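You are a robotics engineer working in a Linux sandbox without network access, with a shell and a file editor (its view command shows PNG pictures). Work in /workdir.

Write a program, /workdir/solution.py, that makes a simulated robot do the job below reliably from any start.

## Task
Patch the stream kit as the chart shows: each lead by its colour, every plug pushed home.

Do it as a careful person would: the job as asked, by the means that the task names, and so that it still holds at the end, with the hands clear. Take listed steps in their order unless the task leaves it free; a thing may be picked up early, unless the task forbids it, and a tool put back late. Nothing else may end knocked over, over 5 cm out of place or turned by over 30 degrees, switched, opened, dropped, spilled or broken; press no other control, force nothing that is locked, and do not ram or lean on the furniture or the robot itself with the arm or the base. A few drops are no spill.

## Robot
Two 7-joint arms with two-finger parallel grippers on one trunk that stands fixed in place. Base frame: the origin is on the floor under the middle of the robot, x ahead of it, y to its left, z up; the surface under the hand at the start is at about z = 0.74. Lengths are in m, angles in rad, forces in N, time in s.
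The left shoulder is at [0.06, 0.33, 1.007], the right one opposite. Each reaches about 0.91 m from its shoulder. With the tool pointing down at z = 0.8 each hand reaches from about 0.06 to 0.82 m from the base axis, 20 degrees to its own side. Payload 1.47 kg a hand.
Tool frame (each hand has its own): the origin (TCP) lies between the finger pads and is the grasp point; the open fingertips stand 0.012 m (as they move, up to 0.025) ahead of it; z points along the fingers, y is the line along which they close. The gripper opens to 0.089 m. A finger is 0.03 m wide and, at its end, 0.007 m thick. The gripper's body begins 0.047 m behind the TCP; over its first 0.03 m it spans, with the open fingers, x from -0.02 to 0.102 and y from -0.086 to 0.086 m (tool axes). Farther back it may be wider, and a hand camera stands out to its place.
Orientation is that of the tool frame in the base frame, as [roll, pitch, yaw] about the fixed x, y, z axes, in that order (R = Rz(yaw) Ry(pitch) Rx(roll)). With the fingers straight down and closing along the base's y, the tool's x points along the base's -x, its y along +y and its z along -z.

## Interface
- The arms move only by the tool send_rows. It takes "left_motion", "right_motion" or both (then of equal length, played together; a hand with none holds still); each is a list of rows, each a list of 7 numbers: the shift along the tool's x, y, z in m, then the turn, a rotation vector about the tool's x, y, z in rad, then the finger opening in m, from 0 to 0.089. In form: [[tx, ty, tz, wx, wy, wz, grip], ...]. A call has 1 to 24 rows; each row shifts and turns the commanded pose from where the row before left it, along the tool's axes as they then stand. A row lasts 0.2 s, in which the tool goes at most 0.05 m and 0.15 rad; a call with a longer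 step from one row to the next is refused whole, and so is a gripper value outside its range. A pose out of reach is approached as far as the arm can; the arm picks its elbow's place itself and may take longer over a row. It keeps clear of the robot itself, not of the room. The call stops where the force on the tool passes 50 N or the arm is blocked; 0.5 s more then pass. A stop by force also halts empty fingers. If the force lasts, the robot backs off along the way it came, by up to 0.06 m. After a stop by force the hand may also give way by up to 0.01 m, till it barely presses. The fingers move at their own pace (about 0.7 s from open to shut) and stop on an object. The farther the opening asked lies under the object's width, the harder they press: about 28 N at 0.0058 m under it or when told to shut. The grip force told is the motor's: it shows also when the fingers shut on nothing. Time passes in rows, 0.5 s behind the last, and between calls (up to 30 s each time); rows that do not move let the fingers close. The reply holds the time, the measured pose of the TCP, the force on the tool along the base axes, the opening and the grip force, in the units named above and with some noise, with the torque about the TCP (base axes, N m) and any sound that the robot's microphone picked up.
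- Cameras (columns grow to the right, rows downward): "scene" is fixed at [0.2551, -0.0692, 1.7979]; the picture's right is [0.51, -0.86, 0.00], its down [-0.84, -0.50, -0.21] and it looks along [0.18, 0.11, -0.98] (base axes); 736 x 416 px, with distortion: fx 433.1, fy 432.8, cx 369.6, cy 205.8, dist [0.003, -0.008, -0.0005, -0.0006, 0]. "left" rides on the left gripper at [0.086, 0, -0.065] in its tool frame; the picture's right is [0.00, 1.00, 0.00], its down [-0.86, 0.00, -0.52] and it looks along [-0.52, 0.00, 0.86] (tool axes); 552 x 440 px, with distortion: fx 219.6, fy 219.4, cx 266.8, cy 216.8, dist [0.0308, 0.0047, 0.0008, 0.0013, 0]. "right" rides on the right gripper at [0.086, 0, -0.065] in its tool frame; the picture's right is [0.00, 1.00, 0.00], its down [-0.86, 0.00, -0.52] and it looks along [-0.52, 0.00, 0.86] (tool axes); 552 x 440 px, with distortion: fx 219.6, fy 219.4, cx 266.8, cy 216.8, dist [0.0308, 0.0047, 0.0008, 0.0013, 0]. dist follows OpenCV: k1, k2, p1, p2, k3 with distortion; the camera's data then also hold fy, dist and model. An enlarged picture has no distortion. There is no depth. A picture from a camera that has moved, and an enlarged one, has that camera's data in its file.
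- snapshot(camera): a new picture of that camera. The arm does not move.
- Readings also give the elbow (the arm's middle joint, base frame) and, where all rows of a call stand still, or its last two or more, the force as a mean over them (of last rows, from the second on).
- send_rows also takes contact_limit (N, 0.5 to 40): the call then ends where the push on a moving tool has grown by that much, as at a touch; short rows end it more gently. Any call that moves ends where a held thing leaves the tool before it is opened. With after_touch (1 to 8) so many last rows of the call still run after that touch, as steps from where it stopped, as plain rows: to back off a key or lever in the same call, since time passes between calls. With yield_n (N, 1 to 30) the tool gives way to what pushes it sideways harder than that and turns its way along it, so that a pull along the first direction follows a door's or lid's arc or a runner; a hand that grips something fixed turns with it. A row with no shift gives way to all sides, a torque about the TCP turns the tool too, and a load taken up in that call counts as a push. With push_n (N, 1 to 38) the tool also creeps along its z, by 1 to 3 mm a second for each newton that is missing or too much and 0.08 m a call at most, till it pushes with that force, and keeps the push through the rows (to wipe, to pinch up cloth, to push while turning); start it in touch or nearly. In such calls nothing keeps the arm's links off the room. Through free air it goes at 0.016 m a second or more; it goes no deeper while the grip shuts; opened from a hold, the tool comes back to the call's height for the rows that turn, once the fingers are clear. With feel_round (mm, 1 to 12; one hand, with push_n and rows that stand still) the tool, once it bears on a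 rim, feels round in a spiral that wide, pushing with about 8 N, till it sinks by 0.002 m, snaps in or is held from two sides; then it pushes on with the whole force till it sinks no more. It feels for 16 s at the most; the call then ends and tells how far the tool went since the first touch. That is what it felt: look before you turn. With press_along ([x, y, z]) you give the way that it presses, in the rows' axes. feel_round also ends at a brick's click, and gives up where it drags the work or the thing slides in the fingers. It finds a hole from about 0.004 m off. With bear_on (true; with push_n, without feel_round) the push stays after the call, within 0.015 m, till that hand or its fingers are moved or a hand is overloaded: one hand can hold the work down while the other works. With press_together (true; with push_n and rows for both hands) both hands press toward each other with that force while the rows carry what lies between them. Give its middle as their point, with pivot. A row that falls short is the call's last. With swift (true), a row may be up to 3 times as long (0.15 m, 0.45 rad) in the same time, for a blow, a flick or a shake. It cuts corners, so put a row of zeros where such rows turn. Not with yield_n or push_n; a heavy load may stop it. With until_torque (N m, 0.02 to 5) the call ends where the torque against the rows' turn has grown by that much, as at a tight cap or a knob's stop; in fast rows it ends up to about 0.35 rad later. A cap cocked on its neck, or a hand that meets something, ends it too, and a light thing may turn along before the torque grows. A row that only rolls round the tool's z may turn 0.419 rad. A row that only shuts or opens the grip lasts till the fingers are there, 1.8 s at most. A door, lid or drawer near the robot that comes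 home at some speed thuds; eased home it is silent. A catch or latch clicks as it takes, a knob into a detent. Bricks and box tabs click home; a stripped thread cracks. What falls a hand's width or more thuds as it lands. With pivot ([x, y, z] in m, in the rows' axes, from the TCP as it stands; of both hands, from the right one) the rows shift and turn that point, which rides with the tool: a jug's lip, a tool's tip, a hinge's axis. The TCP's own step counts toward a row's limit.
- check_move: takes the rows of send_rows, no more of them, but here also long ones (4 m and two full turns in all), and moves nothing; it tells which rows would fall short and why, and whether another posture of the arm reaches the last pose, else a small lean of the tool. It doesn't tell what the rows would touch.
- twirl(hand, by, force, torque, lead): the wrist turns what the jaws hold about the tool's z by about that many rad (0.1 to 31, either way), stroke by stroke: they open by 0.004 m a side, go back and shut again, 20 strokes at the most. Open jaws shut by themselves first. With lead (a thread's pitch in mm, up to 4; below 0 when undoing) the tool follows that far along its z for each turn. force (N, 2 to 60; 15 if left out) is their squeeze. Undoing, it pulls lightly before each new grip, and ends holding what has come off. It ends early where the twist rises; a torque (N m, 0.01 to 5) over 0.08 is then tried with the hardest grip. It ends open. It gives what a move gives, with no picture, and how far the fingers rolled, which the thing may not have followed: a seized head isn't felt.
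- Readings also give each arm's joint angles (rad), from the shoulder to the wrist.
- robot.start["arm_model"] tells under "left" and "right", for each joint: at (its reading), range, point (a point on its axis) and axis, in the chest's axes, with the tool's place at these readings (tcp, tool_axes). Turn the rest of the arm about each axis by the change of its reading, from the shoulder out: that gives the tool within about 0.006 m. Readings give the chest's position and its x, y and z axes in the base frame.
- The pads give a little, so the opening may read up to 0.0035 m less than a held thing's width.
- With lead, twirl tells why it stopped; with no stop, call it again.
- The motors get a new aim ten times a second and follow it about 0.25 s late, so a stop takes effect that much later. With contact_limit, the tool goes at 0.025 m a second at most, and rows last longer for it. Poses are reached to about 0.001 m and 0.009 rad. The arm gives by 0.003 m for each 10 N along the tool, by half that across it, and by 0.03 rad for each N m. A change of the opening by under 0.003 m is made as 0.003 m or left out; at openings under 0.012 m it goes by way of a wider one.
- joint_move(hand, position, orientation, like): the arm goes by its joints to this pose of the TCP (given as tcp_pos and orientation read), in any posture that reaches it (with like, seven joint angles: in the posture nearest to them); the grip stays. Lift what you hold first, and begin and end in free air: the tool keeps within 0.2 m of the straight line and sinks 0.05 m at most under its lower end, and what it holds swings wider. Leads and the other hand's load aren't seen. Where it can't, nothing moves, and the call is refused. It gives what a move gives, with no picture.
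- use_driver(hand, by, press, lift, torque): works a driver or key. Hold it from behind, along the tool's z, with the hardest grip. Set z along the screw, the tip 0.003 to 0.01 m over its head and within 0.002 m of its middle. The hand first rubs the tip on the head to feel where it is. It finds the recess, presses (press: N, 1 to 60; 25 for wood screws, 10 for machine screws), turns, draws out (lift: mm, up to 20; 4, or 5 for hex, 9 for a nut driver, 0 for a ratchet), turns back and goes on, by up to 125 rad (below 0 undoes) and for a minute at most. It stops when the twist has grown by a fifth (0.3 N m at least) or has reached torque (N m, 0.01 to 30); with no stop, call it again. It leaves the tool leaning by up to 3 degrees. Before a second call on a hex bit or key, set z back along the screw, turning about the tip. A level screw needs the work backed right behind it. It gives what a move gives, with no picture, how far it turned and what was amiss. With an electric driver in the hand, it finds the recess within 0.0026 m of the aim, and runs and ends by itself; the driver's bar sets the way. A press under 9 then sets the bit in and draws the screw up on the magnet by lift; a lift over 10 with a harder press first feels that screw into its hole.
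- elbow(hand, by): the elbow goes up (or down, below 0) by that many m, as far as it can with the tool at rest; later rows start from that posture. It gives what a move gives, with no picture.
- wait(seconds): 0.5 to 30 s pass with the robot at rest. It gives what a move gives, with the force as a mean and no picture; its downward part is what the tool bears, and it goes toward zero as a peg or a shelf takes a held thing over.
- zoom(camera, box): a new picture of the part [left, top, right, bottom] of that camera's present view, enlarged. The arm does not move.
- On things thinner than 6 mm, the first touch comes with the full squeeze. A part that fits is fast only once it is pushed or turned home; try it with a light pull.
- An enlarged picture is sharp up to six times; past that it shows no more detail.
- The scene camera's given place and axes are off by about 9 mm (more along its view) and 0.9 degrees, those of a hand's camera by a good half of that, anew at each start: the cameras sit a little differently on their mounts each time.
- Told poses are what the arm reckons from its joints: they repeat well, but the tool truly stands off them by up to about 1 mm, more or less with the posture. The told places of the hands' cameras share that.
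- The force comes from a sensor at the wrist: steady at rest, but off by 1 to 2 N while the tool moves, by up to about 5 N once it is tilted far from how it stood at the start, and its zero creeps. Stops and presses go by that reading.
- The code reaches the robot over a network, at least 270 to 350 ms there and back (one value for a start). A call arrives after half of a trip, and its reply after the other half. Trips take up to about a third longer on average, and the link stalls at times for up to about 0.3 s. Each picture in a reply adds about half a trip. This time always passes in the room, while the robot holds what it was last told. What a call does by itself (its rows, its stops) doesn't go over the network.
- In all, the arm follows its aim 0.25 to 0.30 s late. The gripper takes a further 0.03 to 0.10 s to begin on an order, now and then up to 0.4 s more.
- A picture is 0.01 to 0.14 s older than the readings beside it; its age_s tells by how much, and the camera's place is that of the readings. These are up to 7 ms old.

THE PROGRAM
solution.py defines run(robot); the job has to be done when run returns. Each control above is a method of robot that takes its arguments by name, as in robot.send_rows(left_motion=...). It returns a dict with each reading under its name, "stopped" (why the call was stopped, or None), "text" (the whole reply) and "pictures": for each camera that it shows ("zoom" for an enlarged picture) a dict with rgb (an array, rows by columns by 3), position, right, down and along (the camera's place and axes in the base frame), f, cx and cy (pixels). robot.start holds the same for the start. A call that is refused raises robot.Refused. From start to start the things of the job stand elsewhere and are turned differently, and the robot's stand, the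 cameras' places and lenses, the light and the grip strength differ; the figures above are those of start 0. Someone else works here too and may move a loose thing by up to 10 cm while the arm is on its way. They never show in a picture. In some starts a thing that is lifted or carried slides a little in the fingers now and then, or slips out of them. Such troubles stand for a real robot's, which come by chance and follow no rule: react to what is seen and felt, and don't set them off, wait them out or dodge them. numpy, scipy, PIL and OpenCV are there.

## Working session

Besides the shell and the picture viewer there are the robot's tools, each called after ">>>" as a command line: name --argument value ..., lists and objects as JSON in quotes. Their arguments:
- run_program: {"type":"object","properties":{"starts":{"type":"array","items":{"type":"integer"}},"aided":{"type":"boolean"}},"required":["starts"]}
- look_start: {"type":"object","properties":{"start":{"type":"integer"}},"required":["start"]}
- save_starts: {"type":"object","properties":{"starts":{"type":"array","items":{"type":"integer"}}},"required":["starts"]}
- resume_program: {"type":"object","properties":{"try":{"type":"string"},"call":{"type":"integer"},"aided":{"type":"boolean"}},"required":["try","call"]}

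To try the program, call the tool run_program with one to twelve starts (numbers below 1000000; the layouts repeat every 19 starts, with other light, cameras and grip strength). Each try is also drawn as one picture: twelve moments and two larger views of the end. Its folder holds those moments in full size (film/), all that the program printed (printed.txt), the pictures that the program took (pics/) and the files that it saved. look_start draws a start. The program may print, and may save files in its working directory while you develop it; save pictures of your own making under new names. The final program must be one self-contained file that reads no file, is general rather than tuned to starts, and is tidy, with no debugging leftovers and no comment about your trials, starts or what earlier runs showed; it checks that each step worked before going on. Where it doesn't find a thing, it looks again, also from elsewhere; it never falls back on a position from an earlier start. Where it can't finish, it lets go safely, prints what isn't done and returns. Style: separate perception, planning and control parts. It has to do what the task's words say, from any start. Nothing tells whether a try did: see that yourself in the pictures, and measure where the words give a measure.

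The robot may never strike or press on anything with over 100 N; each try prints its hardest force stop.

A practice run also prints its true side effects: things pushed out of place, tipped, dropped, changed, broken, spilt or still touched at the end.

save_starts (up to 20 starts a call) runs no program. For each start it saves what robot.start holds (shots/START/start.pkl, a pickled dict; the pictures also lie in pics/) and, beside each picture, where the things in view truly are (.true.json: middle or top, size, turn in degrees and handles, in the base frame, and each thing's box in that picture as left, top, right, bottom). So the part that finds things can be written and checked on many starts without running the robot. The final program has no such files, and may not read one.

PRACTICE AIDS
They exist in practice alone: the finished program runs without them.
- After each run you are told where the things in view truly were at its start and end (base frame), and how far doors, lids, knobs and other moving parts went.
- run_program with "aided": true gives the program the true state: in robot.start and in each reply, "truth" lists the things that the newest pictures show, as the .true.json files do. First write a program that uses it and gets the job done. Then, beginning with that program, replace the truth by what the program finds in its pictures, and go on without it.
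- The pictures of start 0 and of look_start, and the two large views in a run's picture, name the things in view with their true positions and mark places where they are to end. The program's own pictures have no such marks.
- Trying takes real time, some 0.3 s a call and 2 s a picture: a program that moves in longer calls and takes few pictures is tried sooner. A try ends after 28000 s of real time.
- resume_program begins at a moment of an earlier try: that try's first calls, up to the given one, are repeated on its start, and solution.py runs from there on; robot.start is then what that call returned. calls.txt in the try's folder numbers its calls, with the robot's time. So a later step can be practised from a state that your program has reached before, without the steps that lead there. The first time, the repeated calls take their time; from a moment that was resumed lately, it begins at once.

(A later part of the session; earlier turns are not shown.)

```bash
cd /workdir && cat src/2_see.py
```

```text
# ======================================================================================
# Perception
# ======================================================================================

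def camera_pose(picture):
    return Pose(np.array(picture["position"]), np.column_stack([picture[k] for k in ("right", "down", "along")]))


def corrected(camera, correction):
    return Pose(camera.place(correction[:3]), camera.R @ turn(correction[3:]))


def pick_up(image, uv, outside=0.0):
    """The image's values at these pixel places, for any shape of array."""
    flat = uv.reshape(-1, 2).astype(np.float32)
    grid = np.resize(flat, (len(flat) // 1000 + 1, 1000, 2))
    values = cv2.remap(image, grid, None, cv2.INTER_LINEAR, borderValue=(outside,) * 3)
    return values.reshape(-1, *image.shape[2:])[:len(flat)].reshape(uv.shape[:-1] + image.shape[2:])


def white_balance(picture):
    """Gains that take the colour cast out of a camera's pictures; the brighter half of this one is mostly table."""
    pixels = picture["rgb"][:len(picture["rgb"]) // 2].reshape(-1, 3) + 1.0
    pixels = pixels[pixels.sum(1) >= np.median(pixels.sum(1))]
    gains = np.clip(unit(TABLE_RGB) / np.median(unit(pixels), 0), 0.85, 1.18)
    return gains / gains.min()


class View:
    """A picture without distortion, with the place of its camera."""

    def __init__(self, picture, correction, gains):
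        self.rgb = np.ascontiguousarray(picture["rgb"])
        self.told = camera_pose(picture)
        self.camera = corrected(self.told, correction)
        self.f = picture["f"]
        self.centre = np.array([picture["cx"], picture["cy"]])
        self.gains = gains
        self._insides = {}

    def project(self, points):
        """Pixel places of the points, and the size of a pixel at each."""
        local = self.camera.local(points)
        pixel = np.maximum(local[..., 2], 0.01) / self.f
        return self.centre + local[..., :2] / pixel[..., None], pixel

    def shows(self, points, border=0):
        uv = self.project(points)[0]
        return np.all((uv > border) & (uv < np.array(self.rgb.shape[1::-1]) - 1 - border), axis=-1)

    def onto(self, uv, z):
        """Where the rays through these pixels reach the height z."""
        rays = np.concatenate([(uv - self.centre) / self.f, np.ones_like(uv[..., :1])], -1) @ self.camera.R.T
        return self.camera.p + rays * ((z - self.camera.p[2]) / np.minimum(rays[..., 2], -0.01))[..., None]

    @cached_property
    def hsv(self):
        balanced = np.minimum(self.rgb * self.gains, 255).astype(np.float32)
        return cv2.split(cv2.cvtColor(cv2.GaussianBlur(balanced, (0, 0), 0.7), cv2.COLOR_RGB2HSV))

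    def mask(self, colour, paler=0.0):
        hue, saturation, value = self.hsv
        low, high, least = COLOURS[colour]
        tinted = (hue - low) % 360 < high - low
        plain = (tinted & (saturation > least - paler) & (saturation * value > 18)).astype(np.uint8)
        window = np.ones((int(self.f / 60) * 2 + 1,) * 2, np.uint8)
        gleam = tinted & (value > 0.95 * cv2.dilate(value * plain, window))
        return plain | (cv2.morphologyEx(plain, cv2.MORPH_CLOSE, window) & gleam)

    def inside(self, colour, kit):
        """For each pixel, how many pixels deep it lies in a lead of this colour (below 0 outside).

        Other cords that lie across it are seen through. The encoder is as blue as the blue lead,
        and is blanked out where the kit is given.
        """
        key = colour, colour == "blue" and kit is not None
        if key not in self._insides:
            mask = self.mask(colour)
            others = cv2.dilate(sum(self.mask(other) for other in COLOURS if other != colour), np.ones((5, 5)))
            window = cv2.getStructuringElement(cv2.MORPH_ELLIPSE, (int(self.f / 55) * 2 + 1,) * 2)
            mask = mask | (cv2.morphologyEx(mask, cv2.MORPH_CLOSE, window) & (others > 0))
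            if key[1]:
                case = kit.place(box_corners([(np.array(ENCODER) + [-3, 3] * 3) * MM]))
                if self.camera.local(case)[:, 2].min() > 0.02:
                    cv2.fillConvexPoly(mask, cv2.convexHull(self.project(case)[0].astype(np.int32)), 0)
            within, without = (np.minimum(cv2.distanceTransform(m, cv2.DIST_L2, 5), 200) for m in (mask, 1 - mask))
            self._insides[key] = within - without + 0.5 - mask
        return self._insides[key]

    def depth_in(self, colour, kit, points):
        """How deep, in metres, each point appears to lie in a lead of this colour."""
        uv, pixel = self.project(points)
        return pick_up(self.inside(colour, kit), uv, outside=-10) * pixel


# ---- The kit ----

HEIGHT_WEIGHT = 3  # how much the table's given height counts, beside one sighting of a socket


def rim_outline(shape):
    """Points on the rim of a socket, and the outward normals there."""
    if not shape.keyed:
        normals = np.array([level(a)[:2] for a in np.arange(0, 360, 15) * DEG])
        return 4.15 * MM * normals, normals
    sides = [((s, t), (s, 0)) for s in (-1, 1) for t in np.linspace(-0.8, 0.8, 7)]
    sides += [((t, s), (0, s)) for s in (-1, 1) for t in np.linspace(-0.8, 0.8, 5)]
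    points, normals = np.array(sides).transpose(1, 0, 2)
    return points * [5.1 * MM, 6.9 * MM], normals


def find_socket(view, name, guess, reach):
    """The socket's mouth at the height of the guess, or None.

    Its rim is brighter than a dark case, or else than the hole, and all is plain within and around it.
    """
    if not view.shows(guess, border=12):
        return None
    cell = 0.15 * MM
    n, pad = int(reach / cell), int(12 * MM / cell)
    offsets = np.arange(-n - pad, n + pad + 1) * cell
    ground = guess + np.stack(np.meshgrid(offsets, offsets, [0.0], indexing="ij"), -1)[:, :, 0]
    grey = np.log(view.rgb.mean(2, dtype=np.float32) + 20)
    patch = cv2.remap(grey, view.project(ground)[0].astype(np.float32), None, cv2.INTER_CUBIC,
                      borderMode=cv2.BORDER_REPLICATE)
    patch = cv2.GaussianBlur(patch, (0, 0), 1.0)

    def moved(by):
        return cv2.getRectSubPix(patch, (2 * n + 1,) * 2, tuple(map(float, n + pad + by[::-1] / cell)))

    points, normals = rim_outline(shape_for(name))
    match = 0
    for point, normal in zip(points, normals):
        core, inner, on, outer, near, far = (moved(point + out * MM * normal) for out in (-2, -0.8, 0, 0.8, 1.6, 3.5))
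        if name in ON_WHITE_CASE:
            outer = inner
        rim = np.tanh((on - outer) / 0.06) + np.tanh((on - inner) / 0.1) / 2 + (on - (outer + inner) / 2) / 2
        match += (rim - np.tanh(np.abs(far - near) / 0.2) - np.tanh(np.abs(core - inner) / 0.6)) / len(points)
    i, j = np.unravel_index(match.argmax(), match.shape)
    say('      socket', name, round(float(match[i, j]), 2), (np.array([i, j]) - n) * cell / MM)  #D
    if match[i, j] < 0.6 or min(i, j) < 2 or max(i, j) > 2 * n - 2:
        return None
    peak = [i + summit(*match[i - 1:i + 2, j]), j + summit(*match[i, j - 1:j + 2]), n]
    return guess + (np.array(peak) - n) * cell


def summit(before, top, after):
    """Where, between its neighbours, the parabola through three values peaks."""
    return 0.5 * (before - after) / np.minimum(before - 2 * top + after, -1e-9)


def encoder_guesses(view, top):
    """Rough places of ENCODER IN, from blue patches of about the encoder's size, the likeliest first."""
    cell = 2 * MM
    offsets = np.arange(-0.4, 0.4, cell)
    ground = np.stack(np.meshgrid(view.camera.p[0] + offsets, view.camera.p[1] + offsets, [top],
                                  indexing="ij"), -1)[:, :, 0]
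    blue = pick_up(view.mask("blue", paler=0.12), view.project(ground)[0])
    blue = cv2.morphologyEx(blue, cv2.MORPH_OPEN, np.ones((4, 4), np.uint8))
    blue = cv2.morphologyEx(blue, cv2.MORPH_CLOSE, np.ones((15, 15), np.uint8))
    blue = cv2.morphologyEx(blue, cv2.MORPH_OPEN, np.ones((21, 21), np.uint8))
    count, labels = cv2.connectedComponents(blue)
    patches = sorted((ground[labels == i] for i in range(1, count)), key=len, reverse=True)
    middle = np.array(ENCODER).reshape(3, 2).mean(1) * [MM, MM, 0]
    return [patch.mean(0) - middle for patch in patches if len(patch) * cell ** 2 < 0.025]


def adjust(sightings, kit):
    """The kit's place and the camera's correction that best explain the (view, socket, spot) sightings."""
    rays = [unit(view.camera.local(spot)) for view, _, spot in sightings]

    def unpack(x):
        return Kit(kit.p + x[:3], kit.R @ turn(x[3] * UP)), x[4:]

    def misses(x):
        trial, correction = unpack(x)
        off = [np.cross(corrected(view.told, correction).local(trial.socket(name)), ray)
               for (view, name, _), ray in zip(sightings, rays)]
        return np.concatenate([*off, 0.03 * x, [HEIGHT_WEIGHT * (trial.table - TABLE_HEIGHT)]]) / MM

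    return unpack(least_squares(misses, np.zeros(10), loss="soft_l1", f_scale=0.3, x_scale=MM).x)


def pinpoint(views, name, guess):
    """The socket's mouth where the rays from these views meet, drawn a little toward the guess."""
    weight, total = np.eye(3), guess
    for view in views:
        spot = find_socket(view, name, guess, 4 * MM)
        if spot is not None:
            ray = unit(spot - view.camera.p)
            across = 30 * (np.eye(3) - np.outer(ray, ray))
            weight, total = weight + across, total + across @ spot
    return np.linalg.solve(weight, total)


# ---- Leads ----

def in_work_zone(kit, points):
    """Whether a lead can be there: before or on the devices, not in them and not behind them."""
    local = kit.local(points)
    near = (local[:, 0] > -0.40) & (local[:, 0] < 0.045) & (local[:, 1] > -0.55) & (local[:, 1] < 0.95)
    return near & (box_distance(local, np.array(KIT_SOLIDS) * MM) > 0)


def from_posts(kit, filled, points):
    """How far the points are from the plugs that stand in these sockets."""
    posts = [Plug("", kit.socket(name), UP).distance(points, 0, 45 * MM) for name in filled]
    return np.min(posts + [np.ones(points.shape[:-1])], 0)


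def spine_pixels(view, colour, kit):
    """Pixels along the middle of everything of this colour, with their depth inside it."""
    inside = view.inside(colour, kit)
    rows, columns = np.nonzero((inside > 0.9) & (inside > cv2.dilate(inside, np.ones((3, 3))) - 0.45))
    return np.column_stack([columns, rows]).astype(float), inside[rows, columns]


def thick_spots(view, colour, kit, filled):
    """Rough places of this colour's loose plugs from one view, as though they lay on the table."""
    uv, depth = spine_pixels(view, colour, kit)
    points = view.onto(uv, kit.table + GRIP_RADIUS)
    radii = depth * view.project(points)[1]
    local = kit.local(points)
    keep = (radii > 4.3 * MM) & (radii < 16 * MM) & (local[:, 0] < 0.055) & (local[:, 0] > -0.45)
    keep &= from_posts(kit, filled, view.onto(uv, kit.p[2] + 20 * MM)) > 16 * MM
    return spread(points[keep], radii[keep], 25 * MM)


def spread(points, merits, apart):
    """The best points that keep this far from each other."""
    kept = []
    for point in points[np.argsort(-merits)]:
        if all(np.linalg.norm(point - other) > apart for other in kept):
            kept.append(point)
    return kept


def trace(views, colour, kit):
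    """Points on this colour's lead, with its radius there, where the views agree on the height."""
    heights = np.r_[np.arange(2, 30, 1.5), np.arange(30, 210, 2.0)] * MM
    found = []
    for view in views:
        uv, depth = spine_pixels(view, colour, kit)
        every = max(2, len(uv) // 600)
        uv, depth = uv[::every], depth[::every]
        if not len(uv):
            continue
        points = view.onto(uv[:, None], kit.table + heights)
        radii = depth[:, None] * view.project(points)[1]
        votes = [np.clip(other.depth_in(colour, kit, points) / radii + 0.3, 0, 1.3)
                 for other in views if other is not view]
        needed = np.where((heights < 14 * MM) | (len(views) < 3), 0.95, 1.6)
        merit = np.where(sum(votes) > needed, sum(votes) - 2 * heights, 0)
        rows, best = np.arange(len(uv)), merit.argmax(1)
        found.append(np.column_stack([points[rows, best], radii[rows, best]])[merit[rows, best] > 0])
    found = np.concatenate(found + [np.zeros((0, 4))])
    found = found[in_work_zone(kit, found[:, :3]) & (found[:, 3] > 1 * MM) & (found[:, 3] < 16 * MM)]
    return found[:, :3], found[:, 3]


def plug_stencil(shape):
    """Places (along, across, toward the camera) with weights: above 0 where the plug shows its colour."""
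    end = shape.coloured / MM
    wide = 10.3 if shape.keyed else 9.0
    stations = np.linspace(3, end - 3, 5)
    groups = [
        (0.30, [(s, side, 4.5) for s in stations for side in (-6, 6)]),
        (0.10, [(s, side, 6.5) for s in (2.5, end / 2, end - 1.5) for side in (-3, 3)]),
        (0.12, [(s, 0, 0) for s in (-4, -7, -10, -14)]),
        (-0.22, [(s, side, 0) for s in stations for side in (-wide, wide)]),
        (-0.08, [(-4.5, side, 0) for side in (-7, 7)]),
        (-0.08, [(end + 2, side, 6.5) for side in (-3, 3)]),
        (-0.10, [(end + s, 0, 3) for s in (5, 8, 12)])]
    places = np.array([place for _, group in groups for place in group]) * MM
    return places, np.array([weight / len(group) for weight, group in groups for _ in group])


def plug_match(view, colour, kit, rears, axes):
    """How well a plug at each of these poses explains the view, from -1 to 1."""
    places, weights = plug_stencil(shape_of(colour))
    across = unit(np.cross(axes, view.camera.p - rears))
    frames = np.stack([axes, across, np.cross(across, axes)], 1)
    return np.tanh(view.depth_in(colour, kit, rears[:, None] + places @ frames) / (1.0 * MM)) @ weights


def climb(merit, start, spreads, rounds=9):
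    """The arguments near the start with the highest merit, by ever narrower random sampling."""
    random = np.random.default_rng(0)
    best, cover = np.array(start, float), np.diag(np.square(spreads))
    for _ in range(rounds):
        trials = random.multivariate_normal(best, cover, 240)
        elite = trials[np.argsort(-merit(trials))[:24]]
        cover = 0.3 * cover + 0.7 * (elite - best).T @ (elite - best) / len(elite)
        best = elite.mean(0)
    return best, merit(best[None])[0]


def fit_plug(views, kit, guess, shift, rise, swing):
    """The plug near the guess that suits the views best; it may shift, rise and swing by about so much."""
    half = guess.shape.coloured / 2
    across = unit(np.cross(UP + [1e-3, 0, 0], guess.axis))
    swings = np.array([across, np.cross(guess.axis, across)])

    def poses(x):
        axes = unit(guess.axis + x[:, 3:] @ swings)
        return guess.middle + x[:, :3] - half * axes, axes

    def merit(x):
        rears, axes = poses(x)
        lowest = rears[:, 2] + np.minimum(axes[:, 2] * GRIP_LENGTH, 0) - GRIP_RADIUS * np.hypot(*axes.T[:2])
        sunk = np.maximum(kit.table - 0.5 * MM - lowest, 0) / (20 * MM)
        return np.mean([plug_match(view, guess.colour, kit, rears, axes) for view in views], 0) - sunk

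    best, score = climb(merit, np.zeros(5), [shift, shift, rise, swing, swing * rise / shift])
    rears, axes = poses(best[None])
    return Plug(guess.colour, rears[0], axes[0], score)


def settled(views, kit, plug):
    """The plug lying flat on the table, if that suits the views as well."""
    axis, middle = level(azimuth_of(plug.axis)), plug.middle * [1, 1, 0] + (kit.table + GRIP_RADIUS) * UP
    flat = fit_plug(views, kit, Plug(plug.colour, middle - axis * plug.shape.coloured / 2, axis), 1 * MM, 0, 0.03)
    return flat if flat.score > plug.score - 0.012 else plug


def find_plugs(views, colour, kit, points, radii):
    """The plugs of one colour, grown from the thick places of its traced lead."""
    half = shape_of(colour).coloured / 2
    axes = np.array([np.cos(e) * level(a) + np.sin(e) * UP
                     for e in np.array([0, -25, 25, -55, 55, -80, 80]) * DEG for a in np.arange(0, 360, 10) * DEG])
    axes, behind = np.tile(axes, (5, 1)), np.repeat(half + np.linspace(-7, 7, 5) * MM, len(axes))
    thick = radii > 4.3 * MM
    fits = []
    for seed in spread(points[thick], np.minimum(radii[thick], 7 * MM) - 0.05 * points[thick, 2], 9 * MM)[:14]:
        if any(plug.score > 0.65 and plug.distance(seed, 0, 2 * half) < 6 * MM for plug in fits):
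            continue
        rears = seed - behind[:, None] * axes
        best = np.argmax(sum(plug_match(view, colour, kit, rears, axes) for view in views))
        forward = Plug(colour, rears[best], axes[best])
        backward = Plug(colour, forward.at(2 * half), -forward.axis)
        fits += [fit_plug(views, kit, guess, 3 * MM, 3 * MM, 0.15) for guess in (forward, backward)]
    plugs = []
    for plug in sorted(fits, key=lambda fit: -fit.score):
        if plug.score > 0.4 and all(other.distance(plug.middle, 0, 2 * half) > 11 * MM for other in plugs):
            plugs.append(plug)
    return [settled(views, kit, plug) for plug in plugs[:2]]


class Survey:
    """The loose plugs and the cords that some views of one place show."""

    def __init__(self, views, kit, filled):
        self.views, self.kit = views, kit
        self.plugs, self.cords = [], {}
        for colour in COLOURS:
            points, radii = trace(views, colour, kit)
            free = from_posts(kit, filled, points) > 14 * MM
            for plug in find_plugs(views, colour, kit, points[free], radii[free]):
                if from_posts(kit, filled, plug.middle) > 14 * MM:
                    self.plugs.append(plug)
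                    points = points[plug.distance(points, -8 * MM, GRIP_LENGTH) > 10 * MM]
            self.cords[colour] = points[np.unique(np.round(points / (2 * MM)), axis=0, return_index=True)[1]]

    def cord_behind(self, plug, step):
        """Evenly spaced points along the plug's cord, as far as it can be followed."""
        cord, path, course = self.cords[plug.colour], [plug.at(-BOOT_LENGTH)], -plug.axis
        while len(path) * step < CORD_LENGTH / 2:
            offsets = cord - path[-1]
            distances = np.linalg.norm(offsets, axis=1)
            ahead = (distances > step / 2) & (distances < 4 * step) & (offsets @ course > 0.72 * distances)
            if not ahead.any():
                break
            onward = unit(offsets[ahead & (distances < distances[ahead].min() + step)].mean(0))
            path.append(path[-1] + step * onward)
            course = unit(course + 1.5 * onward)


def standing_plug(view, socket, colour):
    """The plug that stands in this socket, or None."""
    def poses(x):
        axes = unit(x * [1, 1, 0] - UP)
        return socket - axes * (GRIP_LENGTH + x[:, 2:]), axes

    def merit(x):
        return plug_match(view, colour, None, *poses(x)) - 6 * np.square(x[:, :2]).sum(1)

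    upright = np.arange(-2, 28)[:, None] * MM * UP
    best, score = climb(merit, upright[merit(upright).argmax()], [0.03, 0.03, 1.5 * MM])
    rears, axes = poses(best[None])
    say('      standing', colour, round(score, 2), best * [57, 57, 1000])  #D
    return Plug(colour, rears[0], axes[0], score) if score > 0.35 else None


def gap_under(plug, kit):
    """How far a standing plug's grip is above the case."""
    return plug.at(GRIP_LENGTH)[2] - kit.p[2]
```

```bash
cd /workdir && cat src/3_hold.py src/4_plan.py
```

```text
# ---- The plug in the fingers ----

BLOOM = 1.5 * MM  # a lit plug looks about this much nearer than it is


def held_edges(shape, nose_width):
    """A plug's edges as places (along, across, toward the camera): those that run along it, and those across."""
    def sides(first, last, n):
        return [np.linspace(np.multiply(first, [1, side, 1]), np.multiply(last, [1, side, 1]), n) for side in (-1, 1)]

    def bar(s, half, out, n):
        return np.linspace((s, -half, out), (s, half, out), n)

    def arc(s, radius, span, n):
        angles = np.linspace(-span, span, n) * DEG
        return np.column_stack([np.full(n, s), radius * np.sin(angles), radius * np.cos(angles)])

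    along = sides((-1, 4.11, 0), (-9, 2.99, 0), 7)
    across = [arc(-10, 2.85, 80, 7)]
    if shape.keyed:
        w, t = nose_width / 2, (sum(NOSE) - nose_width) / 2
        along += sides((34, w, t), (40, w, t), 7) + sides((24, 7.3, 6.7), (28, 7.3, 6.7), 4)
        across += [bar(29.6, 4, 6.7, 9), bar(43, w - 2.2, t - 1.8, 9), *sides((0, 4.9, 0), (0, 6, 0), 3)]
    else:
        along += sides((35, 3.175, 0), (56, 3.175, 0), 8) + sides((23, 7.3, 0.4), (29, 7.3, 0.4), 4)
        across += [arc(24, 7.4, 45, 9), arc(30, 7.3, 45, 7), arc(60, 1.9, 40, 9), *sides((0, 4.9, 4), (0, 6, 2), 3)]
    return np.concatenate(along) * MM, np.concatenate(across) * MM


def held_stencil(shape):
    """Places just inside and just outside the outline of a held plug's coloured part, with signed weights."""
    front = shape.coloured / MM - shape.keyed * 0.4
    boot = [(s, side * (4.23 + 0.14 * s), 0) for s in (-3, -5, -7, -9) for side in (-1, 1)]
    rim = [(front, t, 6.7 if shape.keyed else np.sqrt(7.4 ** 2 - t ** 2)) for t in (-4, -2, 0, 2, 4)]
    flank = [(s, side * 7.3, 6.7 * shape.keyed) for s in (front - 2, front - 5) for side in (-1, 1)]
    outline = np.array(boot + rim + flank)
    outward = np.where(np.isin(outline[:, :1], front), [1, 0, 0], np.sign(outline) * [0, 1, 0])
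    weights = np.full(len(outline), 0.5 / len(outline))
    return np.concatenate([outline - outward, outline + outward]) * MM, np.r_[weights, -weights]


def edge_maps(view, blur):
    """How sharp the upright and the level edges of the picture are, each relative to its surroundings."""
    maps = []
    for dx, dy in ((1, 0), (0, 1)):
        smooth = cv2.GaussianBlur(view.rgb.astype(np.float32), (0, 0), sigmaX=blur if dx else 2.5,
                                  sigmaY=blur if dy else 2.5)
        slope = np.linalg.norm(cv2.Sobel(smooth, cv2.CV_32F, dx, dy, ksize=1), axis=2) * blur
        maps.append(slope / (cv2.dilate(slope, np.ones((1 + 16 * dy, 1 + 16 * dx))) + 4))
    return maps


def measure_held(shots, guess):
    """The held plug in the tool frame, and whether a keyed nose has its wide side across the jaws.

    The shots are (view, hand's pose). They tell little about the plug's distance and slant, so these
    stay as guessed unless the plug has clearly slipped.
    """
    side = np.array([0.0, 1.0, 0.0])
    frame = np.array([guess.axis, side, np.cross(side, guess.axis)])
    spreads = np.array([8 * MM, 1.2 * MM, 6 * MM, 2 * DEG, 25 * DEG])
    maps = {blur: [edge_maps(view, blur) for view, _ in shots] for blur in (2.0, 0.8)}
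    stencil, weights = held_stencil(guess.shape)

    def poses(x):
        axes = unit(np.c_[np.cos(x[:, 4]), x[:, 3], np.sin(x[:, 4])] @ frame)
        return guess.at(PINCH) + x[:, :3] @ frame - PINCH * axes, axes

    def merit(x, blur, edges):
        rears, axes = poses(x)
        across = unit(side - axes[:, 1:2] * axes)
        frames = np.stack([axes, across, np.cross(across, axes)], 1)
        total = 0
        for (view, hand), images in zip(shots, maps[blur]):
            for image, places in zip(images, edges):
                total += 0.4 * pick_up(image, view.project(hand.place(rears[:, None] + places @ frames))[0]).mean(1)
            depths = view.depth_in(guess.colour, None, hand.place(rears[:, None] + stencil @ frames))
            total += 0.2 * np.tanh(depths / (0.3 * MM)) @ weights
        return total / len(shots) - 0.015 * np.square(x / spreads).sum(1)

    def fit(edges, *ranges):
        grid = np.array(list(product(np.arange(-14, 14.1, 0.5) * MM, *ranges)))
        x = grid[merit(grid, 2.0, edges).argmax()]
        steps = np.array([0.4 * MM, 0.2 * MM, 0.8 * MM, 0.5 * DEG, DEG]) * np.where(np.ptp(grid, axis=0) > 0, 1, 0.01)
        for blur in maps:
            x, score = climb(lambda trials: merit(trials, blur, edges), x, blur * steps, 10)
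        say('      fit', round(score, 2), (x / [MM, MM, MM, DEG, DEG]).round(1))  #D
        return x, score

    options = []
    for nose_width in NOSE if guess.shape.keyed else NOSE[:1]:
        edges = held_edges(guess.shape, nose_width)
        x, score = fit(edges, np.arange(-2, 2.1, 0.5) * MM, [0], np.arange(-4, 4.1, 2) * DEG, [0])
        slip, slip_score = fit(edges, x[1] + np.array([-0.5, 0, 0.5]) * MM, np.arange(-6, 10.1, 2) * MM,
                               [0, x[3]], np.arange(-45, 30.1, 2.5) * DEG)
        slip[2] -= BLOOM
        if slip_score > score + 0.08 and (abs(slip[2]) > 4 * MM or abs(slip[4]) > 9 * DEG):
            x, score = slip, slip_score - 0.08
        rears, axes = poses(x[None])
        options.append((Plug(guess.colour, rears[0], axes[0], score), nose_width == max(NOSE)))
    return max(options, key=lambda option: option[0].score)


def draped_finger(view, hand, opening):
    """Which finger, by its side of the tool's y, has a cord lying over it; 0 for neither."""
    g = opening / MM / 2
    finger = np.array([*product(range(-12, 13, 3), [g + 3.5], range(-11, 18, 2)),
                       *product(range(-6, 7, 3), [g + 8], range(-30, 8, 2))]) * MM
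    leads = sum(view.mask(colour) for colour in COLOURS)
    covered = {side: pick_up(leads, view.project(hand.place(finger * [1, side, 1]))[0]).mean() for side in (-1, 1)}
    say('      covered', np.round(list(covered.values()), 2))  #D
    return max(covered, key=covered.get) if max(covered.values()) > 0.08 else 0

# ======================================================================================
# Planning
# ======================================================================================

RELEASE_OPENING = 20 * MM
CAP_OPENING = 24 * MM
APPROACH = 0.16 * UP
BEFORE_SOCKET = np.array([-0.025, 0, 0.03])
AWKWARD = 3.0  # the cost of a plan above which laying the plug elsewhere is considered


class Chain:
    """An arm's kinematics, for many postures at once."""

    def __init__(self, model, chest):
        self.at = np.array(model["at"])
        self.low, self.high = np.array(model["range"]).T
        self.low[5] = 0.31  # the arm keeps its wrist bent where it can
        points = chest.place(np.array([*model["point"], model["tcp"]]))
        self.shoulder, self.links = points[0], np.diff(points, axis=0)
        self.axes = unit(np.array(model["axis"]) @ chest.R.T)
        self.tool = chest.R @ np.array(model["tool_axes"]).T
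        self.skews = np.array([np.cross(np.eye(3), axis) for axis in self.axes])

    def forward(self, q):
        """Tool places, tool axes, joint places and joint axes."""
        angles = (q - self.at)[..., None, None]
        turns = np.eye(3) + np.sin(angles) * self.skews + (1 - np.cos(angles)) * (self.skews @ self.skews)
        p, R = np.tile(self.shoulder, (len(q), 1)), np.tile(np.eye(3), (len(q), 1, 1))
        joints, axes = [], []
        for i, link in enumerate(self.links):
            joints.append(p)
            axes.append(R @ self.axes[i])
            R = R @ turns[:, i]
            p = p + R @ link
        return p, R @ self.tool, np.stack(joints, 1), np.stack(axes, 1)

    def solve(self, pose, q, rounds, unbend=0.0):
        """Postures for the pose, grown from q, and their room to the joint limits (below 0: none)."""
        low = self.low - unbend * np.eye(7)[5]
        for i in range(rounds):
            p, R, joints, axes = self.forward(q)
            error = np.c_[pose.p - p, 0.15 * np.cross(R, pose.R, axis=-2).sum(-1)]
            jacobian = np.concatenate([np.cross(axes, p[:, None] - joints), 0.3 * axes], 2)
            inverse = jacobian @ np.linalg.inv(jacobian.transpose(0, 2, 1) @ jacobian + 1e-4 * np.eye(6))
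            ease = np.maximum(0, self.low + 0.5 - q) - np.maximum(0, q - self.high + 0.5)
            ease = (ease - 0.06 * q * [1, 0, 1, 0, 1, 0, 0]) * (i < rounds - 3)
            step = ease + np.einsum("nij,nj->ni", inverse, error - np.einsum("nij,ni->nj", jacobian, ease))
            q = np.clip(q + step / np.maximum(1, np.abs(step).max(1, keepdims=True) / 0.35), low, self.high)
        p, R, joints, _ = self.forward(q)
        reached = np.linalg.norm(pose.p - p, axis=1) + 0.1 * np.linalg.norm(pose.R - R, axis=(1, 2)) < 3 * MM
        elbow_up = joints[:, 3, 2] > self.shoulder[2] + 0.03
        return q, np.where(reached & elbow_up, np.minimum(q - low, self.high - q).min(1), -1)

    def postures(self, pose, near):
        """Distinct postures for the pose; roomy ones and those like the near one come first."""
        bearing = azimuth_of(pose.p - self.shoulder) * self.axes[0, 2]
        seeds = [(bearing + swing, 0, -swing, 2.1, roll, 1.3, twist)
                 for swing, roll, twist in product((-0.8, 0.8), (-0.9, 0.9), (-2.4, -0.8, 0.8, 2.4))]
        q, room = self.solve(pose, np.array([near, *seeds]), 36)
        cost = strain(room) + 0.12 * np.abs(q - near).sum(1)
        kept = []
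        for i in np.argsort(cost):
            if room[i] > 0.02 and all(np.abs(q[i] - other).max() > 0.5 for other in kept):
                kept.append(q[i])
        return np.array(kept).reshape(-1, 7)

    def follow(self, poses, q):
        """The least room to the joint limits along the poses, for each starting posture."""
        least = np.full(len(q), np.inf)
        for pose in poses:
            q, room = self.solve(pose, q, 9, unbend=0.3)
            least = np.minimum(least, room)
        return least


def strain(room):
    """The cost of coming this near to a joint limit."""
    return np.where(room > 0.02, 12 * np.maximum(0, 0.35 - room) ** 2, np.inf)


class Bench:
    """What stands firm: table, devices, chart and the plugs in their sockets."""

    def __init__(self, kit, filled):
        self.kit, self.filled = kit, set(filled)
        posts = [(-8, 8, SOCKET_Y[name] - 8, SOCKET_Y[name] + 8, 0, 42) for name in filled]
        self.solids = np.array(KIT_SOLIDS + posts) * MM
        chart_x = CHART_FOOT + CHART_LEAN * (CHART_TOP + DEVICE_HEIGHT)
        lines = [np.linspace((chart_x, -0.4, CHART_TOP), (chart_x, 0.8, CHART_TOP), 80)]
        for corners in box_corners(self.solids).reshape(-1, 8, 3):
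            for a, b in ((0, 1), (2, 3), (4, 5), (6, 7), (1, 3), (3, 7), (7, 5), (5, 1)):
                count = 2 + int(np.linalg.norm(corners[a] - corners[b]) / (5 * MM))
                lines.append(np.linspace(corners[a], corners[b], count))
        self.edges = kit.place(np.concatenate(lines))

    def distance(self, points):
        """How far the points are from the devices, the seated plugs and the chart."""
        local = self.kit.local(points)
        before_chart = CHART_FOOT + CHART_LEAN * (local[:, 2] + DEVICE_HEIGHT) - local[:, 0]
        return np.minimum(box_distance(local, self.solids), np.maximum(before_chart, local[:, 2] - CHART_TOP))

    def anchor_of(self, colour):
        """Where this lead's cord is fixed, if one of its plugs is in."""
        return next((self.kit.socket(name) + 0.04 * UP for name in PATCH_CHART[colour] if name in self.filled), None)

    def floor_under(self, point):
        """The height of the table or of the device that carries something at this point."""
        local = self.kit.local(point)
        over_device = box_distance(local[None] * [1, 1, 0] - MM * UP, np.array(KIT_SOLIDS) * MM)[0] < 8 * MM
        return self.kit.p[2] if over_device and local[2] > -2 * MM else self.kit.table

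    def clearance(self, pose, opening):
        """How far the hand keeps from everything firm; the fingertips may come down to the table."""
        boxes = hand_boxes(opening)
        corners = box_corners(boxes)
        corners = pose.place(np.stack([corners, corners * [1, -1, 1]], 1).reshape(-1, 3))
        gaps = [self.distance(corners).min(), corners[32:, 2].min() - self.kit.table]
        near = self.edges[np.linalg.norm(self.edges - pose.place(-0.12 * UP), axis=1) < 0.2]
        return min(gaps + [hand_distance(pose, boxes, near).min(initial=1.0)])

    def way_up(self, pose, opening, height):
        """Poses that lift the hand by this much, first drawing it off what it may be touching."""
        if self.clearance(pose, opening) > 4 * MM:
            return [pose.shifted(height * UP)]
        steps = [pose.shifted(3 * MM * (level(azimuth) + UP)) for azimuth in np.arange(0, 360, 45) * DEG]
        aside = max(steps, key=lambda step: self.clearance(step, opening))
        return [aside, aside.shifted(height * UP)]


def fingertip_height(pose):
    return pose.place(FINGER_HEEL * [[1, 1, 1], [-1, 1, 1]])[:, 2].min()


def hand_distance(pose, boxes, points):
    local = pose.local(points)
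    local[:, 1] = np.abs(local[:, 1])
    return box_distance(local, boxes)


def tightness(gap, wanted):
    """A cost that grows as a gap falls below the wanted one, and forbids a collision."""
    return np.inf if gap < 1 * MM else 1.5 * max(0, 1 - gap / wanted) ** 2


def viewpoint(target, back, side, distance, heading, mount):
    """The hand's pose that looks at the target from this far, above the fingers in the picture.

    The camera stands off the vertical by the angle back along the heading and by side to its left.
    """
    offset = unit(UP + np.tan(back) * level(heading) + np.tan(side) * level(heading + 90 * DEG))
    R = tool_axes(heading, back - 11 * DEG)
    return Pose(target + distance * offset - R @ mount.p, R)


class Clutter:
    """The loose plugs and cords around a plug, leaving out the stretch of its own cord that is given."""

    def __init__(self, survey, target, own_cord=()):
        balls = [(plug.at(s), GRIP_RADIUS if s < GRIP_LENGTH - 4 * MM else 4 * MM)
                 for plug in survey.plugs if plug is not target for s in np.arange(4 * MM, plug.shape.length, 4 * MM)]
        self.balls = np.array([ball for ball, _ in balls]).reshape(-1, 3)
        self.radii = np.array([radius for _, radius in balls])
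        own = survey.cords[target.colour]
        for point in own_cord:
            own = own[np.linalg.norm((own - point) * [1, 1, 0.5], axis=1) > 7 * MM]
        self.foreign = np.concatenate([cord for colour, cord in survey.cords.items() if colour != target.colour])
        self.cords = np.concatenate([own, self.foreign])

    def cords_near(self, point, reach):
        return self.cords[np.linalg.norm(self.cords - point, axis=1) < reach]

    def plug_gap(self, pose, boxes):
        return (hand_distance(pose, boxes, self.balls) - self.radii).min(initial=1.0)

    def cord_count(self, pose, boxes, cords):
< truncated lines 290-334 >
...])

    def following(self, plug):
        """The same grasp on the plug where it lies now."""
        swing = turn((azimuth_of(plug.axis) - azimuth_of(self.plug.axis)) * UP)
        old, new = self.plug.at(PINCH), plug.at(PINCH) * [1, 1, 0] + self.plug.at(PINCH) * UP
        entry, shut = (Pose(new + swing @ (pose.p - old), swing @ pose.R) for pose in (self.entry, self.shut))
        return replace(self, plug=plug, entry=entry, shut=shut)


def with_entry(grasp, bench, clutter, extra):
    """The grasp with the cheapest opening and sideways offset for the fingers to come down; None if there is none."""
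    if bench.clearance(grasp.shut, grasp.width) < 1 * MM:
        return None
    best = replace(grasp, cost=np.inf)
    for play, offset, cost in [(18, 0, 0), (18, 4, 0.15), (18, -4, 0.15), (12, 0, 0.15), (12, 3, 0.4), (12, -3, 0.4),
                               (12, 4.3, 0.6), (12, -4.3, 0.6), (7, 0, 0.6), (6, 1.5, 0.9), (6, -1.5, 0.9)]:
        entry, opening = grasp.shut.shifted(offset * MM * grasp.shut.R[:, 1]), grasp.width + play * MM + extra
        cost += grasp.cost
        if cost < best.cost:
            cost += tightness(bench.clearance(entry, opening), 6 * MM)
        if cost < best.cost:
            cost += clutter.finger_cost(entry, opening, grasp.shut, grasp.width)
        if cost < best.cost:
            best = replace(grasp, entry=entry, opening=opening, cost=cost)
    if np.isfinite(best.cost):
        best = replace(best, cost=best.cost + clutter.body_cost(best.entry, best.opening))
    return best if np.isfinite(best.cost) else None


def slanted_grasps(plug, clutter, bench):
    """Grasps from behind, with the hand slanting down, from which the plug can go into a socket."""
    rise = np.arcsin(plug.axis[2])
    depths = {5.8 * MM: 0, 2 * MM: 0.4} if plug.shape.keyed else {5.8 * MM: 0}
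    for slant, skew, depth in product(np.array([30, 37, 44, 52, 62]) * DEG, np.array([0, -15, 15]) * DEG, depths):
        angle = slant + rise
        if not 22 * DEG < angle < 47 * DEG:
            continue
        R = tool_axes(azimuth_of(plug.axis) + skew, slant - 90 * DEG)
        toe = np.interp(angle, [30 * DEG, 45 * DEG], [24.5 * MM, 26 * MM])
        heel = plug.at(toe - 30 * MM * np.sin(angle)) - depth * unit(UP - plug.axis[2] * plug.axis)
        heel[2] = max(heel[2], bench.floor_under(heel) + 1.7 * MM)
        cost = 3 * abs(angle - 32 * DEG) + 3 * abs(skew) + depths[depth]
        yield with_entry(Grasp(plug, Pose(heel - R @ FINGER_HEEL, R), cost=cost), bench, clutter, abs(skew) * 20 * MM)


def pinches(plug, survey, bench):
    """Grasps from above that serve to lay a plug somewhere else: by its grip, by its bare end or by its cord."""
    step = 8 * MM
    cord = survey.cord_behind(plug, step)
    clutter = Clutter(survey, plug, cord)

    def pinch(lying, point, heading, lean, cost, width, slack=0.0, depth=9 * MM, extra=0.0):
        R = tool_axes(azimuth_of(lying.axis) + heading, lean)
        pose = Pose(point - R @ (FINGER_HEEL * [-0.6 * np.sign(lean), 0, 1]), R)
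        height = max(point[2] - depth, bench.floor_under(point) + 1.1 * MM)
        grasp = Grasp(lying, pose.shifted((height - fingertip_height(pose)) * UP), width, slack, cost=cost)
        return with_entry(grasp, bench, clutter, extra)

    for about, (depth, cost) in product((0, np.pi), ((9 * MM, 0), (2.2 * MM, 0.3))):
        for s, lean in [(13, 0), (13, -0.45), (13, 0.45), (3, 0), (24, 0), (-6, 0), (35, 0)]:
            yield pinch(plug, plug.at(s * MM), about, lean, cost + 0.3 * abs(lean) + 0.025 * abs(s - 13),
                        2 * GRIP_RADIUS, depth=depth)
        yield pinch(plug, plug.at(GRIP_LENGTH + 17.5 * MM), about, 0, cost + 0.9, plug.shape.end_width, depth=depth)
    for i, about, lean, skew in product((2, 3, 4, 6, 8, 11, 15, 20), (0, np.pi), (0, -0.45, 0.45), (0, -0.4, 0.4)):
        if i + 1 < len(cord):
            course = level(azimuth_of(cord[i - 1] - cord[i + 1]))
            straight = Plug(plug.colour, cord[i] + (i * step + BOOT_LENGTH) * course, course)
            yield pinch(straight, cord[i], about + skew, lean, 0.9 + 9 * i * step + abs(skew) + 0.8 * abs(lean),
                        2 * CORD_RADIUS, i * step, extra=2 * MM + abs(skew) * 20 * MM)


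def free_places(plug, survey, bench, name, used):
    """New places (with their costs) where the plug would lie free and handy, within reach of its other end."""
    kit, anchor = survey.kit, bench.anchor_of(plug.colour)
    clutter = Clutter(survey, plug, survey.cord_behind(plug, 8 * MM))
    places = []
    for x, dy, azimuth in product(np.arange(-0.09, -0.205, -0.016), np.arange(-0.12, 0.13, 0.03), (75, 100, 125)):
        place = lying_at(plug.colour, kit, x, kit.local(plug.middle)[1] + dy, azimuth * DEG)
        if anchor is not None and np.linalg.norm(place.rear - anchor) > 0.7 * CORD_LENGTH:
            continue
        crowding = [np.clip(1 - place.distance(points, -0.03, 0.06).min(initial=1.0) / room, 0, 1)
                    for points, room in ((clutter.balls, 0.04), (clutter.cords, 0.03))]
        unseen = np.mean([not view.shows(place.middle, 20) for view in survey.views])
        stale = sum(np.linalg.norm(place.middle - old.middle) < 0.035 for old in (plug, *used))
        places.append((4 * crowding[0] + 2 * crowding[1] + unseen + 2 * np.linalg.norm(place.middle - plug.middle)
                       + 0.5 * np.linalg.norm(place.axis - plug.axis) + abs(place.middle[1] - kit.socket(name)[1])
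                       + 12 * max(0, x + 0.11) + 3 * stale, place))
    places = [(cost + min([4] + [grasp.cost for grasp in slanted_grasps(place, clutter, bench) if grasp]), place)
              for cost, place in sorted(places, key=lambda option: option[0])[:14]]
    return sorted(places, key=lambda option: option[0])


def lying_at(colour, kit, x, y, azimuth):
    """A plug on the table, by the place of its middle and its azimuth in the kit's frame."""
    middle, axis = kit.place(np.array([x, y, GRIP_RADIUS - DEVICE_HEIGHT])), level(azimuth + kit.yaw)
    return Plug(colour, middle - axis * shape_of(colour).coloured / 2, axis)


def laying_way(start, grasp, place, bench):
    """Poses that lay the grasped plug at the place; one that hangs by its cord is drawn out backward."""
    down = grasp.following(place).shut
    above_plug = 0 if grasp.slack else fingertip_height(grasp.shut) - grasp.plug.middle[2] + GRIP_RADIUS
    down = down.shifted((bench.kit.table + max(above_plug + 0.5 * MM, 1.5 * MM) - fingertip_height(down)) * UP)
    lift = min(0.06 + 0.8 * grasp.slack, 0.16)
    above = down.shifted(lift * (UP + 0.6 * place.axis if grasp.slack else UP))
    return [*bench.way_up(start, grasp.width, lift), above, down]


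def upright(held, heading, tip):
    """The hand's pose in which the held plug points straight down with its tip at this place."""
    R = tool_axes(heading, np.arctan2(held.axis[0], held.axis[2]))
    R = turn(np.cross(R @ held.axis, -UP)) @ R
    return Pose(tip - R @ held.tip, R)


def home_depth(shape):
    return shape.length - GRIP_LENGTH


def backed_off(pose):
    """Where the opened fingers have left an upright plug."""
    return pose.shifted(28 * MM * level(azimuth_of(pose.R[:, 0])) + 22 * MM * UP)


def along(way, step, angle):
    return [pose for a, b in zip(way, way[1:]) for pose in a.way_to(b, step, angle)]


def carry_way(start, held, heading, name, bench):
    """Poses that bring the held plug from the start to just before and above its socket, or None.

    The plug crosses high over the other cords, and so that its own cord stays slack and trails in front of the row.
    The hand leans toward the robot only when it has arrived.
    """
    kit, socket, anchor = bench.kit, bench.kit.socket(name), bench.anchor_of(held.colour)
    x, y, _ = kit.local(start.place(held.middle)) - kit.local(socket)
    if y > 0.04:
        stops = [(-0.02, y, 0.1), (-0.02, 0, 0.1)]
    elif anchor is not None and socket[1] - anchor[1] > CORD_LENGTH / 2:
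        stops = [(min(x, -0.07), min(y, -0.06), 0.085), (-0.07, -0.06, 0.085)]
    else:
        stops = [(min(x, -0.08), y, 0.1), (-0.08, 0, 0.1)]
    risen = start.shifted(max(0, socket[2] + 0.09 - fingertip_height(start)) * UP)
    sideways = min(heading, 120 * DEG)
    way = [risen] + [upright(held, sideways, socket + kit.R @ stop) for stop in stops]
    if heading > sideways:
        way += [upright(held, each, socket + kit.R @ BEFORE_SOCKET + 0.05 * UP) for each in (sideways, heading)]
    way.append(upright(held, heading, socket + kit.R @ BEFORE_SOCKET))
    gaps = [min(bench.clearance(pose, 2 * GRIP_RADIUS), bench.distance(pose.place(held.tip)[None])[0])
            for pose in along(way, 0.04, 0.25)]
    return way if min(gaps) > 8 * MM else None


def routes(start, held, name, bench, wide=False):
    """The headings in which the hand can bring the held plug home and let go, with their costs and ways.

    A keyed plug has its wide side along the row; wide tells whether that side lies across the jaws.
    """
    if held.shape.keyed:
        headings = {180: 0} if wide else {90: 0, 270: 2}
    else:
        headings = {95: 0, 112: 0.1, 135: 0.3, 155: 0.6, 180: 0.9, 210: 1.2, 245: 1.5}
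    tip, found = bench.kit.socket(name) - home_depth(held.shape) * UP, []
    for heading, cost in headings.items():
        heading = heading * DEG + bench.kit.yaw
        home = upright(held, heading, tip + 3 * MM * UP)
        gap = min(bench.clearance(pose, RELEASE_OPENING) for pose in (home, backed_off(home), home.shifted(0.04 * UP)))
        way = carry_way(start, held, heading, name, bench) if gap > 1 * MM else None
        if way is not None:
            found.append((cost + tightness(gap, 9 * MM), heading, [start, *way, home]))
    return sorted(found, key=lambda route: route[0])


def rocking_turns(angle):
    """Small turns that lean an upright plug over by this angle, once round, and back."""
    tilts = np.array([0 * UP, 0 * UP] + [angle * level(a) for a in np.linspace(0, 2 * np.pi, 13)] + [0 * UP, 0 * UP])
    return np.diff((tilts[:-1] + tilts[1:]) / 2, axis=0)


def cap_poses(plug, bench):
    """Poses, the roomiest first, in which the nearly closed fingertips stand on the rear of an upright plug."""
    options = []
    for heading in np.array([95, 135, 180, 225, 265]) * DEG:
        R = tool_axes(heading + bench.kit.yaw, 14 * DEG)
        pose = Pose(plug.rear - R @ (FINGER_HEEL * [0.2, 0, 1]), R)
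        beside, home = pose.shifted(-10 * MM * UP), pose.shifted((bench.kit.p[2] + GRIP_LENGTH - plug.rear[2]) * UP)
        gap = min(bench.clearance(passed, CAP_OPENING) for passed in (backed_off(beside), beside, home))
        options.append((tightness(gap, 12 * MM) + 0.1 * heading, pose))
    return [pose for cost, pose in sorted(options, key=lambda option: option[0]) if np.isfinite(cost)]


def first_end(plugs, marked):
    """Of a lead's two loose plugs, the one to begin with, or None.

    That is the one with the other on its left: stood upright, it lets the lead's bend fall to the front.
    Once the two have been parted, it is the one at the marked place.
    """
    if len(plugs) < 2 or min(plug.score for plug in plugs) < 0.6:
        return None
    a, b = plugs
    known = [plug for plug in plugs if marked is not None and np.linalg.norm(plug.middle - marked) < 25 * MM]
    if len(known) == 1:
        return known[0]
    return a if np.cross(a.axis + b.axis, b.middle - a.middle)[2] > 0 else b


@dataclass(frozen=True)
class Plan:
    """Which arm takes which plug, how, in what posture and along what way; place is where it lays it, if at all."""
    side: str
    plug: Plug
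    grasp: Grasp
    posture: np.ndarray
    way: list
    place: Plug
    cost: float


class Planner:
    """Plans to take a plug straight to its socket or, where that is too awkward, to lay it free first.

    Laying grows dearer with each place that has already been used for this socket's sake.
    """

    def __init__(self, survey, bench, name, chains, postures, used):
        self.survey, self.bench, self.name = survey, bench, name
        self.chains, self.postures, self.used = chains, postures, used

    def plans(self, plugs, first, wide, tried):
        """The cheapest first. A doubtful plug costs more, and so do a wrong first end and a grasp that was tried."""
        def rated(plug, grasps):
            extra = 6 * max(0, 0.8 - plug.score) + 4 * (first not in (None, plug))
            return [replace(grasp, cost=grasp.cost + extra + 2 * sum(np.linalg.norm(grasp.spot - spot) < 12 * MM
                                                                     for spot in tried))
                    for grasp in grasps if grasp is not None]

        plans = []
        for plug in plugs:
            grasps = rated(plug, slanted_grasps(plug, Clutter(self.survey, plug), self.bench))
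            plans += self._followed_up(plug, grasps, lambda grasp: self._to_socket(grasp, wide))
        if min([plan.cost for plan in plans] + [np.inf]) > AWKWARD:
            for plug in plugs:
                places = free_places(plug, self.survey, self.bench, self.name, self.used)
                grasps = rated(plug, pinches(plug, self.survey, self.bench))
                plans += self._followed_up(plug, grasps, lambda grasp: self._to_table(grasp, places))
        return sorted(plans, key=lambda plan: plan.cost)

    def _to_socket(self, grasp, wide):
        return [(cost, way, None) for cost, _, way in routes(grasp.shut, grasp.held, self.name, self.bench, wide)[:4]]

    def _to_table(self, grasp, places):
        options = []
        for cost, place in places:
            way = laying_way(grasp.shut, grasp, place, self.bench)
            if all(self.bench.clearance(pose, grasp.width + 8 * MM) > 2 * MM for pose in along(way[-3:], 0.03, 0.3)):
                options.append((2 + 0.5 * cost + 0.7 * len(self.used), way, place))
            if len(options) == 2:
                break
        return options

    def _followed_up(self, plug, grasps, sequels):
        """Plans that follow a grasp up with one of its sequels (cost, way, place)."""
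        plans = []
        for grasp in sorted(grasps, key=lambda grasp: grasp.cost)[:16]:
            if plans and grasp.cost > min(plan.cost for plan in plans) + 0.3:
                break
            options = sequels(grasp)
            for side, chain in self.chains.items() if options else ():
                q = chain.postures(grasp.entry.shifted(APPROACH), self.postures[side])
                for cost, way, place in options if len(q) else ():
                    costs = grasp.cost + cost + strain(chain.follow([grasp.shut, *along(way, 0.1, 0.45)], q))
                    costs += 0.8 * np.abs(grasp.shut.p[1] + way[-1].p[1] - 2 * chain.shoulder[1])
                    plans += [Plan(side, plug, grasp, q[i], way, place, costs[i])
                              for i in np.argsort(costs)[:2] if np.isfinite(costs[i])]
        return plans
```

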